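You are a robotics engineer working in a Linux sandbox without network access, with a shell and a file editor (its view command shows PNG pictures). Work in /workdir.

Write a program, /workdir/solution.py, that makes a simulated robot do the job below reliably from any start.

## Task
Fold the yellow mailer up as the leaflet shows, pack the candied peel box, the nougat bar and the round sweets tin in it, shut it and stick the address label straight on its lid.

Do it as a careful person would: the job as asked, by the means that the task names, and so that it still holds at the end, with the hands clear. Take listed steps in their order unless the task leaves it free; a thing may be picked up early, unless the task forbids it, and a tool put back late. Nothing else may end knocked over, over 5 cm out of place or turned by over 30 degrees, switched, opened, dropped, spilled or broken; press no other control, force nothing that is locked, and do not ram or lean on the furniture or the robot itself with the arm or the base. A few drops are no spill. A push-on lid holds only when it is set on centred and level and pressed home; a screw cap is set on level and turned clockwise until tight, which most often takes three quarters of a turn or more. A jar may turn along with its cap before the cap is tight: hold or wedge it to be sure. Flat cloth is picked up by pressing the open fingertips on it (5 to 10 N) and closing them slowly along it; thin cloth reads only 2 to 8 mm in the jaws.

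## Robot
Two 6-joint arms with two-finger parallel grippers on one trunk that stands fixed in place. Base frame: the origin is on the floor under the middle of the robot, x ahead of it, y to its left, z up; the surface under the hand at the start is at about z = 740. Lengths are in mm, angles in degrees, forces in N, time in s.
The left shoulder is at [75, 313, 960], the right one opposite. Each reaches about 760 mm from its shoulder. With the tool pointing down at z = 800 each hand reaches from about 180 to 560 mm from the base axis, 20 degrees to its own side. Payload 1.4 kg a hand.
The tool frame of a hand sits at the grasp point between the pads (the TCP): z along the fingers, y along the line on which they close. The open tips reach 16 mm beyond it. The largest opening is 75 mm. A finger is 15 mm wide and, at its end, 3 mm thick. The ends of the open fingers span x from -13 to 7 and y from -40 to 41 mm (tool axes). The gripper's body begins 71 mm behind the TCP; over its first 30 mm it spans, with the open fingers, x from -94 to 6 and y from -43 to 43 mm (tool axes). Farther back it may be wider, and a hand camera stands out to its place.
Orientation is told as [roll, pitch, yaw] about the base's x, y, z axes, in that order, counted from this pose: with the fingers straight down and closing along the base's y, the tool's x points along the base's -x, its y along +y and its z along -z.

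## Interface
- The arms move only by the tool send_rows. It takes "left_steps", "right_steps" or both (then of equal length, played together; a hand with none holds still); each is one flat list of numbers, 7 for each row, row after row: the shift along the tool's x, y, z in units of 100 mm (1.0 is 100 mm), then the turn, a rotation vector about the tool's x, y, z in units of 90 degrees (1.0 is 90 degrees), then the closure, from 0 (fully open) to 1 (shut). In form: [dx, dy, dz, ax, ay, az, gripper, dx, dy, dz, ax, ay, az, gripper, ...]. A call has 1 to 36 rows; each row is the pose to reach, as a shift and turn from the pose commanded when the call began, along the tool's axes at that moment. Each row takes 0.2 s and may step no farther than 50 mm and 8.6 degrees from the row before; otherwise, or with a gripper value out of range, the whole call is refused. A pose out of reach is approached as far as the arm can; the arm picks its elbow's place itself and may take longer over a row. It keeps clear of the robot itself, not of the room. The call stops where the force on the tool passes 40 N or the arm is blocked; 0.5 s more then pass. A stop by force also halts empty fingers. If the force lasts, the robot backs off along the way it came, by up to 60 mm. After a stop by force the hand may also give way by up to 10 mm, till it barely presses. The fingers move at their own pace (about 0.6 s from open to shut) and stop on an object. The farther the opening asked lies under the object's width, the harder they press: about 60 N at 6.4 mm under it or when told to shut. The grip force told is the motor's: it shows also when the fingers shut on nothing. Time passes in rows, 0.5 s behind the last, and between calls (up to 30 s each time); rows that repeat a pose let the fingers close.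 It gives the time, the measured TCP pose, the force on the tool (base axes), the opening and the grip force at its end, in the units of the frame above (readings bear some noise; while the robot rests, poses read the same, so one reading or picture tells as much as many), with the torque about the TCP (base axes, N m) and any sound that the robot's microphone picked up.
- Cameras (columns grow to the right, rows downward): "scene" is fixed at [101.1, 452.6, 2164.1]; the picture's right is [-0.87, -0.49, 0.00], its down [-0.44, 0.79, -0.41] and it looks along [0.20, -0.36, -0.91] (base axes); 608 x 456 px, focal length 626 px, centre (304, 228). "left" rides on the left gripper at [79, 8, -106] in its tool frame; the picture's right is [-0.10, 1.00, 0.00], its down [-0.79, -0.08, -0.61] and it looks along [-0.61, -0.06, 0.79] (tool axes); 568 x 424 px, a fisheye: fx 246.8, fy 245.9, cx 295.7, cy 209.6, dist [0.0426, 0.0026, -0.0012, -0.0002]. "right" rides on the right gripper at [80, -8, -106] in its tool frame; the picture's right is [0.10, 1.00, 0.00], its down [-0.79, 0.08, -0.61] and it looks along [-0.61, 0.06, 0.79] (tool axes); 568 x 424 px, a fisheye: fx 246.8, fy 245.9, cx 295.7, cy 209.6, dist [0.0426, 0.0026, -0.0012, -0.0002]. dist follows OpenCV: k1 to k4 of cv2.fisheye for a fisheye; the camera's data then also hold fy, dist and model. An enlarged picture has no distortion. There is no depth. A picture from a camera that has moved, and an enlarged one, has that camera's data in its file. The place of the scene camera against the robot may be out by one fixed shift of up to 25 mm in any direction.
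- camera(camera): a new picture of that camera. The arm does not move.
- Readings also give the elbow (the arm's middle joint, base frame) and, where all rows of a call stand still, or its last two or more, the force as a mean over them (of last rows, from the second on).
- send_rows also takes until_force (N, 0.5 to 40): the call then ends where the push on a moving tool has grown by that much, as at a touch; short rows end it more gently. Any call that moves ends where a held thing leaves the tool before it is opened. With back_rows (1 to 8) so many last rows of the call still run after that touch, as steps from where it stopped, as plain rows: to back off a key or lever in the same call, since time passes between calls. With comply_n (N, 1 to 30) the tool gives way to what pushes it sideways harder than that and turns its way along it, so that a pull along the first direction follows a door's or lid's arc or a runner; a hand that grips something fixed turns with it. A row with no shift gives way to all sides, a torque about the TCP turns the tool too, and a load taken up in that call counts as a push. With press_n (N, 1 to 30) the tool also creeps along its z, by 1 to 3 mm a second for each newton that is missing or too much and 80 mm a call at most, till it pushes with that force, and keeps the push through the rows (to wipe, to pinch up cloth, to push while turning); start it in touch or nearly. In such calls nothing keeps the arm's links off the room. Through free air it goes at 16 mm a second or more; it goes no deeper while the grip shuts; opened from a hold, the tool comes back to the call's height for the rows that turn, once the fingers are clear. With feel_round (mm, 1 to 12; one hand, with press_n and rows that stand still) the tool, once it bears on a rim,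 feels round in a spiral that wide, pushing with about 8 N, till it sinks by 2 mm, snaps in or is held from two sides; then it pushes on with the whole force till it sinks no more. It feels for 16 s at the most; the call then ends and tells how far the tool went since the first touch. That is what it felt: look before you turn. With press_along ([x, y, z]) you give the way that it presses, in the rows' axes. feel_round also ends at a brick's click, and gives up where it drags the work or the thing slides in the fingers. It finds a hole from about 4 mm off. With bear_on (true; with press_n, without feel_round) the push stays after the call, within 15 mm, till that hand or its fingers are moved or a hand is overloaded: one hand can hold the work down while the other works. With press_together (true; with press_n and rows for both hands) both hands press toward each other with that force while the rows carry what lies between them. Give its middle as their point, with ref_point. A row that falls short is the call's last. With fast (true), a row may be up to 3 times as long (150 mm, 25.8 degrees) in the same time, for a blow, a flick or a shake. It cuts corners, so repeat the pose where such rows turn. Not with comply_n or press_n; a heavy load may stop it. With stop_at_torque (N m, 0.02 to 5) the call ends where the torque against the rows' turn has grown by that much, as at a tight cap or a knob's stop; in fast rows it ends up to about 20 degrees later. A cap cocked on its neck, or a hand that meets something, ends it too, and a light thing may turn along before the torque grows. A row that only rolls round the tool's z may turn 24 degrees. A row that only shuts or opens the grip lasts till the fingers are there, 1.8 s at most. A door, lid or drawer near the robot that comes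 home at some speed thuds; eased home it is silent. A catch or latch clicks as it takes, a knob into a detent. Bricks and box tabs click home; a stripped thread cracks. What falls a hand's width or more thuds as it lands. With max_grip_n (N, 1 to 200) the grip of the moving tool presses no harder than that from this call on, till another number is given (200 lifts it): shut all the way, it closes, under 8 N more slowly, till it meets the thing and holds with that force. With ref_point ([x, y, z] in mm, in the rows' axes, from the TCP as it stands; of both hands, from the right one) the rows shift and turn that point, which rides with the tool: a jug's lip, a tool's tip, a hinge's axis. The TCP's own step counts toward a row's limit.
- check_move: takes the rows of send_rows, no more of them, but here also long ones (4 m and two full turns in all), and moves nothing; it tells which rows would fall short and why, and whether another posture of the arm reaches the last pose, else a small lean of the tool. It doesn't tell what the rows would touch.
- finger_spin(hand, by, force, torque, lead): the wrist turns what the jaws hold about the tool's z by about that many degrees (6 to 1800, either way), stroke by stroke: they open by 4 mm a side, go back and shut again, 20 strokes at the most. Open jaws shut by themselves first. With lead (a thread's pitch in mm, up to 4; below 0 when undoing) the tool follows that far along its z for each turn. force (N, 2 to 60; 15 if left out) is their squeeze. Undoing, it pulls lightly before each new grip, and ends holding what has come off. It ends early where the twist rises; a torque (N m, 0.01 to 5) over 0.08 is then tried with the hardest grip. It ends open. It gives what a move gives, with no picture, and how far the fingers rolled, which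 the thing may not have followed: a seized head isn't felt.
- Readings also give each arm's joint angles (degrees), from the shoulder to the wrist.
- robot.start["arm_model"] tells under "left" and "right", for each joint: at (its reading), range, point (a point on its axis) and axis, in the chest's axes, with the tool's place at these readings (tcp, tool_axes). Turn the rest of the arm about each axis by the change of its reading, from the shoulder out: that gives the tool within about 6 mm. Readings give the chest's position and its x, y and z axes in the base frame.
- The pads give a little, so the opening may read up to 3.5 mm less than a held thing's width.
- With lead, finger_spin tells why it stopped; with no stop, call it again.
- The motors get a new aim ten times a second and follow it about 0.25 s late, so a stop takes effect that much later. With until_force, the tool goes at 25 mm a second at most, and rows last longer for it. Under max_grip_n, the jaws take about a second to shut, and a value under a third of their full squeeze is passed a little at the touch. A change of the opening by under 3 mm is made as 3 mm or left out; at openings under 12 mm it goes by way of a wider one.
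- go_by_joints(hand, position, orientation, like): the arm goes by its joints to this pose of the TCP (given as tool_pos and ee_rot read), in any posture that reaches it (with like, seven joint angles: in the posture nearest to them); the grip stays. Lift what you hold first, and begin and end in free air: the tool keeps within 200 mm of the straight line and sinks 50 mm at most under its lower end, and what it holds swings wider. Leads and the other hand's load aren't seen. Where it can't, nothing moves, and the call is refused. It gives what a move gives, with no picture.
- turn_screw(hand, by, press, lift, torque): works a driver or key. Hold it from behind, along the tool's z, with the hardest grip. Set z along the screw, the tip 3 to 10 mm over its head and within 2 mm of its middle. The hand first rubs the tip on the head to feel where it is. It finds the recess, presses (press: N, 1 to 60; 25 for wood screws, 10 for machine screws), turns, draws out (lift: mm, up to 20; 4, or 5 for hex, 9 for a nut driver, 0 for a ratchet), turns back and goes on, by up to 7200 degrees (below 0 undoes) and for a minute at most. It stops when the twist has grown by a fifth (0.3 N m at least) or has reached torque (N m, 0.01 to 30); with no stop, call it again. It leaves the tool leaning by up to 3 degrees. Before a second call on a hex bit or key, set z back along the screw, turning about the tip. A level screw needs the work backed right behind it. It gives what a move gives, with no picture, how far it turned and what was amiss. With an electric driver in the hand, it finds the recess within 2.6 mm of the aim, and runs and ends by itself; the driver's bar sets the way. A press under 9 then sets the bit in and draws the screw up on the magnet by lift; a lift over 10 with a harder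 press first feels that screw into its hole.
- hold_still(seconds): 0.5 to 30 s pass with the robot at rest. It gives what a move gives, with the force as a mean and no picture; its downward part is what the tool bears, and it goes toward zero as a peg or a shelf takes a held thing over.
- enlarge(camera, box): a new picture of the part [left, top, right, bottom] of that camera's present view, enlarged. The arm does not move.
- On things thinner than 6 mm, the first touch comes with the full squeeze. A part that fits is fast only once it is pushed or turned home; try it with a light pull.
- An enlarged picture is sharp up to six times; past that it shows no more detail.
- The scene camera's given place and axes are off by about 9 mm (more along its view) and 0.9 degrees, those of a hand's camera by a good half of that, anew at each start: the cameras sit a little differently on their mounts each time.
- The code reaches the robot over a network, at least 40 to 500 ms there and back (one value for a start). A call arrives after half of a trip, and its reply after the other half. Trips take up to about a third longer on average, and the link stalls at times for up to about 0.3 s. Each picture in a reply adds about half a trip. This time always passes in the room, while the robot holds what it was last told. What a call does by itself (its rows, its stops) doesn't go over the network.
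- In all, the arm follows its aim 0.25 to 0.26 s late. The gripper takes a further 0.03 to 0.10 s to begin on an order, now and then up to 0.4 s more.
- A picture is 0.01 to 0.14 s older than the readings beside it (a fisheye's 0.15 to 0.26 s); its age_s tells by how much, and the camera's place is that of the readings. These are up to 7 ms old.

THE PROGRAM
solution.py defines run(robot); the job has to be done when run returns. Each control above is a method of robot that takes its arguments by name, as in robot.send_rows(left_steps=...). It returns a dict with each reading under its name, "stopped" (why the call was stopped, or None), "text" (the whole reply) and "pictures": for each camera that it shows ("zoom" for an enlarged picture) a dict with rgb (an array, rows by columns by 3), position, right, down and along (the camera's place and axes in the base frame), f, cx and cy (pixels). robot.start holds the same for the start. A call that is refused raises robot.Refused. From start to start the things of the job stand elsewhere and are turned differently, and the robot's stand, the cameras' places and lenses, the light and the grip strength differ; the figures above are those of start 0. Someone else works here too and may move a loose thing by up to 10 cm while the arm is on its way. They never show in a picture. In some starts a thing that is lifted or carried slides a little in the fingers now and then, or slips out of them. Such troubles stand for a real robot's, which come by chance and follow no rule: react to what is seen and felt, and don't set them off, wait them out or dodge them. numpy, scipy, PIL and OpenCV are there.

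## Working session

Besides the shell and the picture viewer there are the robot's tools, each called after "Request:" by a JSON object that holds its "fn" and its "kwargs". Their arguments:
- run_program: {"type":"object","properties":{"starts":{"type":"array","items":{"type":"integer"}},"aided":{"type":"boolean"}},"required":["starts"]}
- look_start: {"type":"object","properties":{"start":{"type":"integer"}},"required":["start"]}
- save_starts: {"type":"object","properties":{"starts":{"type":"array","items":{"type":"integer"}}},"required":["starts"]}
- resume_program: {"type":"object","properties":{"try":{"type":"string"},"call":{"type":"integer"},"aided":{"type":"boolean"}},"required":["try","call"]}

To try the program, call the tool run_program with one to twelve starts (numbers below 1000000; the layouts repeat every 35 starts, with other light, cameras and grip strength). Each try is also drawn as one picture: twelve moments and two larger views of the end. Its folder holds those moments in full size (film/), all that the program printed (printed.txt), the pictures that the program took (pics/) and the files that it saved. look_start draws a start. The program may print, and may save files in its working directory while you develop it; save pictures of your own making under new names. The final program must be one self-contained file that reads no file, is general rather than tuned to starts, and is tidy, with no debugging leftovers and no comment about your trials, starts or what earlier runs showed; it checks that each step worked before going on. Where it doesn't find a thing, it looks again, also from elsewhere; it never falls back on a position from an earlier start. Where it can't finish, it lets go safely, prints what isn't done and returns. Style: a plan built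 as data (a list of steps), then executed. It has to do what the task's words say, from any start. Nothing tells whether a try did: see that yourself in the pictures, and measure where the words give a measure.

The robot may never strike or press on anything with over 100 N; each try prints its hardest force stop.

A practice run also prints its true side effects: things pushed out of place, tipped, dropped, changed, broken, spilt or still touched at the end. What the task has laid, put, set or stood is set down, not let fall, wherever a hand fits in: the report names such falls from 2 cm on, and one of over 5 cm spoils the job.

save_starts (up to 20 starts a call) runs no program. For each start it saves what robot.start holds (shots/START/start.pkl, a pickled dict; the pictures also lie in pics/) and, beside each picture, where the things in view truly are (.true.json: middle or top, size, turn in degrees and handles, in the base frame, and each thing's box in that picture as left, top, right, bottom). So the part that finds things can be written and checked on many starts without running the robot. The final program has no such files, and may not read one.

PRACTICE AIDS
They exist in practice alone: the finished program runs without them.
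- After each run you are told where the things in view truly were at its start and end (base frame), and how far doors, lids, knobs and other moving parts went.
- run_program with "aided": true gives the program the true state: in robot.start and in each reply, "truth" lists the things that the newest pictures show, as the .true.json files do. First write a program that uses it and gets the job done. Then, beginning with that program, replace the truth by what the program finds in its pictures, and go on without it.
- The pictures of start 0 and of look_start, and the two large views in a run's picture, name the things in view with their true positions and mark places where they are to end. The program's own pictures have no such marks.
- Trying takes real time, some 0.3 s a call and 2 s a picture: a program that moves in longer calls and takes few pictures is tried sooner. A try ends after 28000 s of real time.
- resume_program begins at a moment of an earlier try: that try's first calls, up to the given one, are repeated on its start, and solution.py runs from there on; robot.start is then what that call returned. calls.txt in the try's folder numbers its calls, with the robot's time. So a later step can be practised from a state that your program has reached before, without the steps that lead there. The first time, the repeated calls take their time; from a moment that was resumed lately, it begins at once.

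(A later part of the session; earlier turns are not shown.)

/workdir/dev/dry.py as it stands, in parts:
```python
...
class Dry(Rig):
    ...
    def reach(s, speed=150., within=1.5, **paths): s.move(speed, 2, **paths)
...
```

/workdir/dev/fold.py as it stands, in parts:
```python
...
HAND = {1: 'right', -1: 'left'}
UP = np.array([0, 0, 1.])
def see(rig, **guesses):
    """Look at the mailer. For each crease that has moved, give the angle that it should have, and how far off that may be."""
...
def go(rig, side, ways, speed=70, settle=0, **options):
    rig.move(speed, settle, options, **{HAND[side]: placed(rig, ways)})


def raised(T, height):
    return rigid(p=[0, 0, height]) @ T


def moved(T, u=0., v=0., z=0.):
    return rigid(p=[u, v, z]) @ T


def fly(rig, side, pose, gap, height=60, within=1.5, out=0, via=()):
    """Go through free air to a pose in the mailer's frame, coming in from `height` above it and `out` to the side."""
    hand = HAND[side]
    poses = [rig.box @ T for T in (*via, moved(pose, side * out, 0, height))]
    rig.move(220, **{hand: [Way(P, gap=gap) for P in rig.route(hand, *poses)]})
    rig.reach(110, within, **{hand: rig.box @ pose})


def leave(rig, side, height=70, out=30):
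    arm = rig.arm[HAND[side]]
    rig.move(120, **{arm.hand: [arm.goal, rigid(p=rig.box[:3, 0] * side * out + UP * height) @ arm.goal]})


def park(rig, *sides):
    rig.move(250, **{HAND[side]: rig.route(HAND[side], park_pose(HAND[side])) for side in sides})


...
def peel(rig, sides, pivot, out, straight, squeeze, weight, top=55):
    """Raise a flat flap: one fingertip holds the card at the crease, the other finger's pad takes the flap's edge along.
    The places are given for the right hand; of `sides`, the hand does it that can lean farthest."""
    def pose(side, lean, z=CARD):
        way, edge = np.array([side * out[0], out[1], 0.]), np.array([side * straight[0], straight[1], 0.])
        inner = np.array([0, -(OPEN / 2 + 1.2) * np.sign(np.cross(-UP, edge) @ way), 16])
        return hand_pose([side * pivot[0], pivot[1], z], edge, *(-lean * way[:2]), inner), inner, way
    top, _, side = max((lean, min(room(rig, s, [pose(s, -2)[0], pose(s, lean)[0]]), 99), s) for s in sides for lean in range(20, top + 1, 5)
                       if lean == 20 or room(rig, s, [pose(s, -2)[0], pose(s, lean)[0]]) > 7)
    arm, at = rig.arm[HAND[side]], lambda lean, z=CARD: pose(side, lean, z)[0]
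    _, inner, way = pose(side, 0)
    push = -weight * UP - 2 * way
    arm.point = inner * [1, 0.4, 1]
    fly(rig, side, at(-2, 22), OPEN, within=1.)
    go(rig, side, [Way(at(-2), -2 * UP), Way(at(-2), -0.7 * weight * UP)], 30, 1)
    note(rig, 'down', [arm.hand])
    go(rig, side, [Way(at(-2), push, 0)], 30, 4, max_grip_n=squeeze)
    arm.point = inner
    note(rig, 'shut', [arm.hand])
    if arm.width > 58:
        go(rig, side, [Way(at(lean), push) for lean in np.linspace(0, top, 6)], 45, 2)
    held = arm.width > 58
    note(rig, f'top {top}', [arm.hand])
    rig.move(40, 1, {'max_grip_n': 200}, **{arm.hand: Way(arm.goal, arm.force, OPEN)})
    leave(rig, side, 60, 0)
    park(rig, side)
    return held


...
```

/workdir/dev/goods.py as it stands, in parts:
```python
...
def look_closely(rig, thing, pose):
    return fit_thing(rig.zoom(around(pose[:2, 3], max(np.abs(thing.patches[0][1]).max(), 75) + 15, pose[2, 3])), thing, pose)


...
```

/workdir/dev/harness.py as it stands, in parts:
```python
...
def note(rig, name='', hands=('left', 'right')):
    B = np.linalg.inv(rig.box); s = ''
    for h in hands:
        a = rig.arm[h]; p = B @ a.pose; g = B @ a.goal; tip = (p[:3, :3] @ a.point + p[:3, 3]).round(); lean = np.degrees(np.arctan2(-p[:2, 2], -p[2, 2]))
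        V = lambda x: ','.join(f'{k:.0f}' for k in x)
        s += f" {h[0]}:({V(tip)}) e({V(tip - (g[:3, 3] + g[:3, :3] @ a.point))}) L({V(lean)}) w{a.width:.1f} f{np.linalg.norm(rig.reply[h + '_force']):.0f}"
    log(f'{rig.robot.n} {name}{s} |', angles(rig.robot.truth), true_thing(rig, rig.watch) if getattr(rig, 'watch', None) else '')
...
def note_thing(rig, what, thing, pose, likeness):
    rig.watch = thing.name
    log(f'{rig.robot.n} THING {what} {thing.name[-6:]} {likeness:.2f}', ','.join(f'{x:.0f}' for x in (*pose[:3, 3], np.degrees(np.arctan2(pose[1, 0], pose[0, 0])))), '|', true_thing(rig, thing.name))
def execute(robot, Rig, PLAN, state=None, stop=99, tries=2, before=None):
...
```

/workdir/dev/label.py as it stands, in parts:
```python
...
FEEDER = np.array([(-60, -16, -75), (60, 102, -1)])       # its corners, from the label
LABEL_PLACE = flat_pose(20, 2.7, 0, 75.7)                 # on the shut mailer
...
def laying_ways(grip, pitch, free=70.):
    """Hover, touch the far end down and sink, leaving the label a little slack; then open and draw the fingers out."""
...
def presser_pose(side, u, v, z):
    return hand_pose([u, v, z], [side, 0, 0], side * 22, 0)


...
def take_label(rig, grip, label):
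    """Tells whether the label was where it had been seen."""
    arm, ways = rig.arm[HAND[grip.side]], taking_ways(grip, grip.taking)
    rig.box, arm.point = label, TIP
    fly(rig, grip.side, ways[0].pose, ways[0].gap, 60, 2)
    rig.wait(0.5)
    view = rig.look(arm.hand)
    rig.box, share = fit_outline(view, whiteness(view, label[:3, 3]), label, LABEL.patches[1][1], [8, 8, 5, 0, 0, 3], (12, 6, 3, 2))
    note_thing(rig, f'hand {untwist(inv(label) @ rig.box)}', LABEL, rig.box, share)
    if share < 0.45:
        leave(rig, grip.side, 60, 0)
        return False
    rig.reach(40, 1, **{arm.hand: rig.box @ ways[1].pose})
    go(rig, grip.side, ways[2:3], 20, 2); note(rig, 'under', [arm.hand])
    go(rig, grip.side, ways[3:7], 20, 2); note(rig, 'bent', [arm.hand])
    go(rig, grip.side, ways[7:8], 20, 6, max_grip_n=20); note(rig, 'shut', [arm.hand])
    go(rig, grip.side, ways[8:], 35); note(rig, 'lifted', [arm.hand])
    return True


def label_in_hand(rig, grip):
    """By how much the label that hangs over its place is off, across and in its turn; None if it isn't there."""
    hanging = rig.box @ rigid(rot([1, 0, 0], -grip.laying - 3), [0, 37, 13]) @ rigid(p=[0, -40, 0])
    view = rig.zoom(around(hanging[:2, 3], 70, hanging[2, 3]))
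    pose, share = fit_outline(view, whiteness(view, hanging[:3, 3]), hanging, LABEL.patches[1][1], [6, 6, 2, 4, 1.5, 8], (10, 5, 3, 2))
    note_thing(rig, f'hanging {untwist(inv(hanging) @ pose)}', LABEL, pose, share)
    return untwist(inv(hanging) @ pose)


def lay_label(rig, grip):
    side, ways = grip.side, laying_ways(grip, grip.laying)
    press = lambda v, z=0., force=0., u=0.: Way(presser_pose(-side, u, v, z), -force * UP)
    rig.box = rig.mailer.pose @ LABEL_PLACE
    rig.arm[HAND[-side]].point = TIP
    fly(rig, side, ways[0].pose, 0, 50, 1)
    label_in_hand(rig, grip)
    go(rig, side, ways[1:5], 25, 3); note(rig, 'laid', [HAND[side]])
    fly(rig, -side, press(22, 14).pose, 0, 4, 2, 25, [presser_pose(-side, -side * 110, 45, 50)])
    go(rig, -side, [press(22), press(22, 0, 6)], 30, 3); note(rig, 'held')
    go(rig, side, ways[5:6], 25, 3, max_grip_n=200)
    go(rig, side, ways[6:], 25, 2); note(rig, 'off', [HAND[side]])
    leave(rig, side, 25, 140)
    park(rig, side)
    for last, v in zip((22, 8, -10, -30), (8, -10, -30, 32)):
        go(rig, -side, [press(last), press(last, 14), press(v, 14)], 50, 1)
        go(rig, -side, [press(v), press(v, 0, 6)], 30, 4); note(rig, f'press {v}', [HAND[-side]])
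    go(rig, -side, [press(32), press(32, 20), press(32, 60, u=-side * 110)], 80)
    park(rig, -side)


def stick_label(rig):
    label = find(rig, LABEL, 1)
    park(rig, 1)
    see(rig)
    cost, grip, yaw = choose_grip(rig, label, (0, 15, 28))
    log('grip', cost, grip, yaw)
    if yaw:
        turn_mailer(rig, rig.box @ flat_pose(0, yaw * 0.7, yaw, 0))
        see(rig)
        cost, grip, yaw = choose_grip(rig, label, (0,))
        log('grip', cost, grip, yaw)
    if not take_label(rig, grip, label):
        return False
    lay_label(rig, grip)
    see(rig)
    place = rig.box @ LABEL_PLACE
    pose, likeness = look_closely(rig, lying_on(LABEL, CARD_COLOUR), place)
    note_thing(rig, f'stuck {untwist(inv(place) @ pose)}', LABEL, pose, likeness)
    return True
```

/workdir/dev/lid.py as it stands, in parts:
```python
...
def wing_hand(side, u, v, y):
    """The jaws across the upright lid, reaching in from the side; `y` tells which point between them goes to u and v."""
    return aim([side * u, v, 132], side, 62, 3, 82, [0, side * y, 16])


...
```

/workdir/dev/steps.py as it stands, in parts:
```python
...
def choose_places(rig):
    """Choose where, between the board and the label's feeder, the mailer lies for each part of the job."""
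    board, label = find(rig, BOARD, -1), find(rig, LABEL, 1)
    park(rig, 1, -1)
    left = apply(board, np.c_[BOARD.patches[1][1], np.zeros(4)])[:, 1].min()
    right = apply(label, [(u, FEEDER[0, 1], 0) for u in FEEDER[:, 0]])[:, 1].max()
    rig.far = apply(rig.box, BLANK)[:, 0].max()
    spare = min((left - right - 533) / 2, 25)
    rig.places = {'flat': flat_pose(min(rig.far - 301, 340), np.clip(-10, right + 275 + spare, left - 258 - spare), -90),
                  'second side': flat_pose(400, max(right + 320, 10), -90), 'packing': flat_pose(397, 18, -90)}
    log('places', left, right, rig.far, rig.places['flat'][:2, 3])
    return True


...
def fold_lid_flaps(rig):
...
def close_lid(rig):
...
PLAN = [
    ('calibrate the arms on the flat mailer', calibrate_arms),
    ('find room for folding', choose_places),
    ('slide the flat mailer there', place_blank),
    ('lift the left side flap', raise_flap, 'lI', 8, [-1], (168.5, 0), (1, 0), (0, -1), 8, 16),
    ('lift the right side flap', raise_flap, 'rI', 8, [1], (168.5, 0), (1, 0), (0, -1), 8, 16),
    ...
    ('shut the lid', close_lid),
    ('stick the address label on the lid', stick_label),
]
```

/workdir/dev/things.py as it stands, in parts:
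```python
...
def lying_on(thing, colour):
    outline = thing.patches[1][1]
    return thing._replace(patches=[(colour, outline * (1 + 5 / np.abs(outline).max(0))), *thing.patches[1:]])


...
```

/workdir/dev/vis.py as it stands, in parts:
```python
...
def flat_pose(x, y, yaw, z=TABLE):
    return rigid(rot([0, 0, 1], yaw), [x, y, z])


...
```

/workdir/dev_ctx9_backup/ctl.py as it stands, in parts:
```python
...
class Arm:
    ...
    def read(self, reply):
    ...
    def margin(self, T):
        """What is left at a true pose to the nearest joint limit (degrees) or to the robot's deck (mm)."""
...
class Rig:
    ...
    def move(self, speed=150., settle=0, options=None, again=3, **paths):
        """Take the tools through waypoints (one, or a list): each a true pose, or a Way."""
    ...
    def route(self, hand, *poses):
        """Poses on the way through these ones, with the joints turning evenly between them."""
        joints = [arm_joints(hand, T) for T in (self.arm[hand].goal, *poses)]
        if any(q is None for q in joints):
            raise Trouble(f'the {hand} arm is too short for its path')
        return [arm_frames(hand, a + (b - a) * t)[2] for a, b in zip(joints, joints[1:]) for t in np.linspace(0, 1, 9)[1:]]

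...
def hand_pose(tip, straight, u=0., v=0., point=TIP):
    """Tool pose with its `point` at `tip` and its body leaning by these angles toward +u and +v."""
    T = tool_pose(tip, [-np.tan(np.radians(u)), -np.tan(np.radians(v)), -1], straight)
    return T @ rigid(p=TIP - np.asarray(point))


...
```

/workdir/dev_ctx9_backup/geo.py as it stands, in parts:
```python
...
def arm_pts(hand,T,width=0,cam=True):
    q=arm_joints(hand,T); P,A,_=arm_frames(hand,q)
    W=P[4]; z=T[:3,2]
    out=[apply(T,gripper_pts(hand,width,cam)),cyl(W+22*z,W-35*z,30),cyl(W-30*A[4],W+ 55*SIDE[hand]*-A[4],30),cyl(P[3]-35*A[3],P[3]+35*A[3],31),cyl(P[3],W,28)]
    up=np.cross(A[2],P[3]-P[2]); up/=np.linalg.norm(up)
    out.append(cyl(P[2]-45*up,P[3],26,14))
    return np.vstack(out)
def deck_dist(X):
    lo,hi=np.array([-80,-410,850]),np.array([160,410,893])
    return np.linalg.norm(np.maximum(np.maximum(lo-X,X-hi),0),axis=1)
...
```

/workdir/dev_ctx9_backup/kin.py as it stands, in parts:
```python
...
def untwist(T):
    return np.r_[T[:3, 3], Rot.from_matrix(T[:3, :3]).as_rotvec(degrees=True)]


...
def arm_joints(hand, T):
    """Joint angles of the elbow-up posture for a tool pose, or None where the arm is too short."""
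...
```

```bash
cd /workdir; cat > /tmp/a.py <<'E'
import sys; sys.path.insert(0,'/workdir/dev')
from dry import *
import harness
harness.note_thing = harness.note_sight = lambda *a, **k: None
import fold, steps
from steps import *
def locate(rig,**s): rig.box=rig.mailer.pose; return 1,1
fold.locate=locate
for x,y in ((397,-20),(397,18),(397,60),(397,100),(397,140)):
    r=Dry(x,y,quiet=True); r.blocks={'low':(flat_pose(400,y-400,0),[400,260,0])}
    fold_lid_flaps(r); print(y,{k:(round(v),w) for k,(v,w) in r.worst.items() if v<90 and k!='table'}); r.worst={}
    close_lid(r); print('   ',{k:(round(v),w) for k,(v,w) in r.worst.items() if v<45}); r.worst={}
r=Dry(310,123,quiet=True)
for x in (310,320,330):
  for side in (1,-1):
    for lean in (-2,20,35,50):
        way, edge = np.array([0,-1, 0.]), np.array([side,0, 0.])
        inner = np.array([0, -(OPEN / 2 + 1.2) * np.sign(np.cross(-UP, edge) @ way), 16])
        T=flat_pose(x,123,-90)@hand_pose([side * 45,-56, 2.7], edge, *(-lean * way[:2]), inner)
        print(x,side,lean,round(r.arm[HAND[side]].margin(T)),arm_joints(HAND[side],T).round(),deck_dist(arm_pts(HAND[side],T,75)).min().round())
E
python3 /tmp/a.py
```

```text
-20 {'ml': (3, 'hold_lid:21'), 'low': (72, 'fold_wing:65'), 'arms': (32, 'squeeze_flap:48'), 'mr': (10, 'fold_wing:61')}
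    {'mr': (14, 'park:49'), 'arms': (45, 'shut_lid:149'), 'ml': (14, 'park:49')}
18 {'ml': (10, 'fold_wing:61'), 'low': (72, 'fold_wing:65'), 'arms': (32, 'squeeze_flap:48'), 'mr': (14, 'park:49')}
    {'mr': (14, 'park:49'), 'arms': (45, 'shut_lid:149'), 'ml': (14, 'park:49')}
fold_tuck:79 right OUT OF REACH
fold_tuck:79 right OUT OF REACH
bend:36 right OUT OF REACH
60 {'ml': (-2, 'fold_wing:61'), 'low': (72, 'fold_wing:65'), 'arms': (32, 'squeeze_flap:48'), 'mr': (5, 'squeeze_flap:48')}
    {'mr': (14, 'park:49'), 'arms': (45, 'shut_lid:149'), 'ml': (14, 'park:49')}
fold_tuck:79 right OUT OF REACH
fold_tuck:79 right OUT OF REACH
fold_tuck:79 right OUT OF REACH
fold_tuck:79 right OUT OF REACH
bend:36 right OUT OF REACH
bend:36 right OUT OF REACH
bend:36 right OUT OF REACH
bend:36 right OUT OF REACH
bend:36 right OUT OF REACH
bend:36 right OUT OF REACH
bend:36 right OUT OF REACH
bend:36 right OUT OF REACH
bend:36 right OUT OF REACH
bend:36 right OUT OF REACH
100 {'ml': (-14, 'fold_wing:61'), 'low': (72, 'fold_wing:65'), 'arms': (32, 'squeeze_flap:48'), 'mr': (-3, 'squeeze_flap:48')}
    {'mr': (14, 'park:49'), 'arms': (45, 'shut_lid:151'), 'ml': (13, 'shut_lid:146')}Traceback (most recent call last):
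  File "/tmp/a.py", line 11, in <module>
    fold_lid_flaps(r); print(y,{k:(round(v),w) for k,(v,w) in r.worst.items() if v<90 and k!='table'}); r.worst={}
    ~~~~~~~~~~~~~~^^^
  File "/workdir/dev/steps.py", line 115, in fold_lid_flaps
    fold_tuck(rig, 1)
    ~~~~~~~~~^^^^^^^^
  File "/workdir/dev/lid.py", line 79, in fold_tuck
    fly(rig, side, at(0, 14), wide, 5, 2.5, 100)
    ~~~^^^^^^^^^^^^^^^^^^^^^^^^^^^^^^^^^^^^^^^^^
  File "/workdir/dev/fold.py", line 39, in fly
    rig.move(220, **{hand: [Way(P, gap=gap) for P in rig.route(hand, *poses)]})
                                                     ~~~~~~~~~^^^^^^^^^^^^^^
  File "/workdir/dev/ctl.py", line 239, in route
    raise Trouble(f'the {hand} arm is too short for its path')
ctl.Trouble: the right arm is too short for its path
```

```bash
cd /workdir; sed -i 's/side, 62, 3, 82,/side, 55, 4, 82,/' dev/lid.py; sed -i 's/((397,-20),(397,18),(397,60),(397,100),(397,140))/((397,0),(397,15),(410,15),(385,15),(397,35))/' /tmp/a.py; python3 /tmp/a.py
```

```text
0 {'ml': (9, 'hold_lid:21'), 'low': (86, 'fold_wing:65'), 'arms': (32, 'squeeze_flap:48'), 'mr': (14, 'park:49')}
    {'mr': (14, 'park:49'), 'arms': (45, 'shut_lid:150'), 'ml': (14, 'park:49')}
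15 {'ml': (14, 'park:49'), 'low': (86, 'fold_wing:65'), 'arms': (32, 'squeeze_flap:48'), 'mr': (14, 'park:49')}
    {'mr': (14, 'park:49'), 'arms': (45, 'shut_lid:150'), 'ml': (14, 'park:49')}
fold_tuck:79 right OUT OF REACH
15 {'ml': (10, 'fold_wing:61'), 'low': (86, 'fold_wing:65'), 'arms': (32, 'squeeze_flap:48'), 'mr': (11, 'fold_tuck:79')}
    {'mr': (14, 'park:49'), 'arms': (45, 'shut_lid:149'), 'ml': (14, 'park:49')}
15 {'ml': (13, 'hold_lid:21'), 'low': (86, 'fold_wing:65'), 'arms': (32, 'squeeze_flap:48'), 'mr': (14, 'park:49')}
    {'mr': (14, 'park:49'), 'arms': (45, 'shut_lid:149'), 'ml': (14, 'park:49')}
35 {'ml': (9, 'fold_wing:61'), 'low': (86, 'fold_wing:65'), 'arms': (32, 'squeeze_flap:48'), 'mr': (5, 'fold_tuck:79')}
    {'mr': (14, 'park:49'), 'arms': (45, 'shut_lid:151'), 'ml': (14, 'park:49')}
310 1 -2 2 [ 71.  52.  82.  46.  92. -19.] 11.0
310 1 20 22 [ 62.  61.  63.  66.  72. -29.] 23.0
310 1 35 0 [ 58.  76.  37.  88.  61. -38.] 48.0Traceback (most recent call last):
  File "/tmp/a.py", line 20, in <module>
    print(x,side,lean,round(r.arm[HAND[side]].margin(T)),arm_joints(HAND[side],T).round(),deck_dist(arm_pts(HAND[side],T,75)).min().round())
                                                         ^^^^^^^^^^^^^^^^^^^^^^^^^^^^^^
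AttributeError: 'NoneType' object has no attribute 'round'
```

```bash
cd /workdir; python3 - <<'E'
def edit(p,*pairs):
    p='/workdir/dev/'+p; s=open(p).read()
    for a,b in pairs:
        assert s.count(a)==1,(p,a,s.count(a)); s=s.replace(a,b)
    open(p,'w').write(s)
open('/workdir/dev/ed.py','w').write('''def edit(p,*pairs):
    p='/workdir/dev/'+p; s=open(p).read()
    for a,b in pairs:
        if isinstance(a,tuple):
            i=s.index(a[0]); j=s.index(a[1],i+1) if a[1] else len(s); s=s[:i]+b+s[j:]
        else:
            assert s.count(a)==1,(p,a,s.count(a)); s=s.replace(a,b)
    open(p,'w').write(s)
''')
import sys; sys.path.insert(0,'/workdir/dev')
from ed import edit
edit('fold.py',("    fly(rig, side, at(-2, 22), OPEN, within=1.)\n","    travel(rig, side, [moved(at(5, 80), *-35 * way), moved(at(0, 30), *-20 * way)], OPEN)\n    rig.reach(90, 1, **{arm.hand: rig.box @ at(-2, 22)})\n"),
("    leave(rig, side, 60, 0)\n    park(rig, side)\n    return held","    go(rig, side, [at(top - 3, 30), at(top - 15, 80)], 120)\n    park(rig, side)\n    return held"),
(("def fly(","def leave("),'''def travel(rig, side, poses, gap):
    rig.move(220, **{HAND[side]: [Way(P, gap=gap) for P in rig.route(HAND[side], *(rig.box @ T for T in poses))]})


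def fly(rig, side, pose, gap, height=60, within=1.5, out=0, via=()):
    """Go through free air to a pose in the mailer's frame, coming in from `height` above it and `out` to the side."""
    travel(rig, side, [*via, moved(pose, side * out, 0, height)], gap)
    rig.reach(110, within, **{HAND[side]: rig.box @ pose})


'''))
edit('steps.py',("[(u, FEEDER[0, 1], 0) for u in FEEDER[:, 0]]","[(u, v, 0) for u in FEEDER[:, 0] for v in FEEDER[:, 1]]"),("flat_pose(397, 18, -90)","flat_pose(392, 15, -90)"),
("    ('stick the address label on the lid', stick_label),\n","    ('lay the address label on the lid', stick_label),\n    ('press the label down', press_label),\n"))
edit('label.py',(("def lay_label(","def stick_label("),'''def lay_label(rig, grip):
    side, ways = grip.side, laying_ways(grip, grip.laying)
    at, beside = lambda z: presser_pose(-side, 0, 22, z), presser_pose(-side, -side * 110, 45, 50)
    rig.box = rig.mailer.pose @ LABEL_PLACE
    rig.arm[HAND[-side]].point = TIP
    fly(rig, side, ways[0].pose, 0, 28, 1)
    label_in_hand(rig, grip)
    go(rig, side, ways[1:5], 25, 3); note(rig, 'laid', [HAND[side]])
    fly(rig, -side, at(14), 0, 4, 2, 25, [beside])
    go(rig, -side, [at(0), Way(at(0), -6 * UP)], 30, 3); note(rig, 'held')
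    go(rig, side, ways[5:6], 25, 3, max_grip_n=200)
    go(rig, side, ways[6:], 25, 2); note(rig, 'off', [HAND[side]])
    go(rig, -side, [at(0), at(15), beside], 80)
    park(rig, -side)
    go(rig, side, [raised(ways[0].pose, 15)], 80)
    park(rig, side)


'''),(("    see(rig)\n    place = rig.box @ LABEL_PLACE",None),'''    return True


def press_label(rig):
    see(rig)
    place = rig.box @ LABEL_PLACE
    label, likeness = look_closely(rig, lying_on(LABEL, CARD_COLOUR), place)
    note_thing(rig, f'stuck {untwist(inv(place) @ label)}', LABEL, label, likeness)
    rig.box = label
    at = lambda v, z: presser_pose(-1, 0, v, z)
    fly(rig, -1, at(30, 14), 0, 40, 2)
    for v in (30, 10, -10, -30):
        go(rig, -1, [at(v, 14)], 50, 1)
        go(rig, -1, [at(v, 0), Way(at(v, 0), -6 * UP)], 30, 4); note(rig, f'press {v}', ['left'])
        go(rig, -1, [at(v, 0), at(v, 14)], 50)
    leave(rig, -1, 50, 60)
    park(rig, -1)
    return True
'''))
E
(OMP_NUM_THREADS=1 python3 dev/dryall.py 1 99 0 1 2 3 4 5 6 7 8 9 > /tmp/d1.txt 2>&1 &) ; OMP_NUM_THREADS=1 python3 dev/dryall.py 1 99 10 11 12 13 14 15 16 17 18 19 > /tmp/d2.txt 2>&1; sleep 15; cat /tmp/d1.txt /tmp/d2.txt | grep -v '^ ' | sed 's/| *grip [^|]*//g; s/s grip [^|]*/s/' | cut -c1-300
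```

```text
0 [340. -72.] 903s
1 [340. -43.] 889s| [19] feeder=7@take_label:77 mr=7@travel:36
2 [340. -66.] 901s
3 [340. -29.] 892s
4 [310. 134.] 894s [2] ml=6@slide:99 | [5] mr=1@peel:127 | [7] ml=1@fold_back_wall:166 | [8] ml=4@push_away:196 | [10] ml=-4@leave:47 | [13] feeder=3@roll_side:257 | [19] feeder=5@take_label:77
5 [340.  22.] 899s [4] mr=7@peel:134 | [13] feeder=8@roll_side:257 
6 [340.   1.] 901s
7 [340. -35.] 908s
8 [340. -60.] 904s [5] mr=8@peel:134 
9 [340.  57.] 905s [4] feeder=5@peel:128 | [5] ml=8@peel:134 
10 [ 340. -102.] 904s
11 [334.  55.] 894s [4] mr=8@peel:134 | [13] feeder=8@roll_side:257 
12 [340. -45.] 900s [4] feeder=2@peel:128 | [11] board=8@roll_side:257 
13 [340.  53.] 889s [4] mr=7@peel:137 | [5] ml=7@peel:134 | [13] feeder=3@roll_side:257 | [19] feeder=2@take_label:77 mr=7@travel:36
14 [340. -75.] 888s| [19] feeder=5@take_label:77
15 [340. -54.] 885s [3] ml=7@peel:137 | [5] mr=7@peel:134 | [19] mr=7@travel:36
16 [333. -10.] 891s [4] mr=8@peel:134 | [19] feeder=3@take_label:76 mr=5@take_label:76
17 [333.   2.] 891s| [19] feeder=7@take_label:77 mr=7@travel:36
18 [340. -24.] 901s
19 [340.  21.] 889s [4] mr=7@peel:137 | [13] feeder=5@roll_side:257 | [19] mr=7@travel:36
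```

```bash
cd /workdir; sed -i 's/max(right + 320, 10)/max(right + 330, 10)/' dev/steps.py; timeout 300 python3 dev/fake.py 9 | tail -12 | cut -c1-200
```

```text
== 1 find room for folding call 58 t=90.50000000000001 box=435,34,-83,t0
59 SEE 4/283 x=416 y=24 yaw=-80 | box=435,34,-83,t0
62 pressed l:(-126,-45,-2) e(18,12,-2) L(-3,-2) w0.0 f1 r:(129,40,-16) e(-15,-18,-16) L(2,3) w0.0 f1 | box=435,34,-83,t0 
63 slid l:(-137,-61,-4) e(6,-3,-4) L(-2,1) w0.0 f1 r:(136,26,-12) e(-8,-31,-12) L(1,6) w0.0 f1 | box=435,34,-83,t0 
66 SEE 0/282 x=364 y=38 yaw=-95 | box=435,34,-83,t0
FAILED 2 slide the flat mailer there
67 SEE 0/301 x=388 y=41 yaw=-87 | box=435,34,-83,t0
70 pressed l:(-128,-46,-2) e(16,12,-2) L(-3,-2) w0.0 f1 r:(130,44,-12) e(-14,-14,-12) L(2,2) w0.0 f1 | box=435,34,-83,t0 
71 slid l:(-130,-60,-5) e(14,-2,-5) L(-3,1) w0.0 f1 r:(139,26,-12) e(-4,-32,-12) L(1,6) w0.0 f1 | box=435,34,-83,t0 
74 SEE 0/282 x=364 y=38 yaw=-95 | box=435,34,-83,t0
FAILED 2 slide the flat mailer there
```

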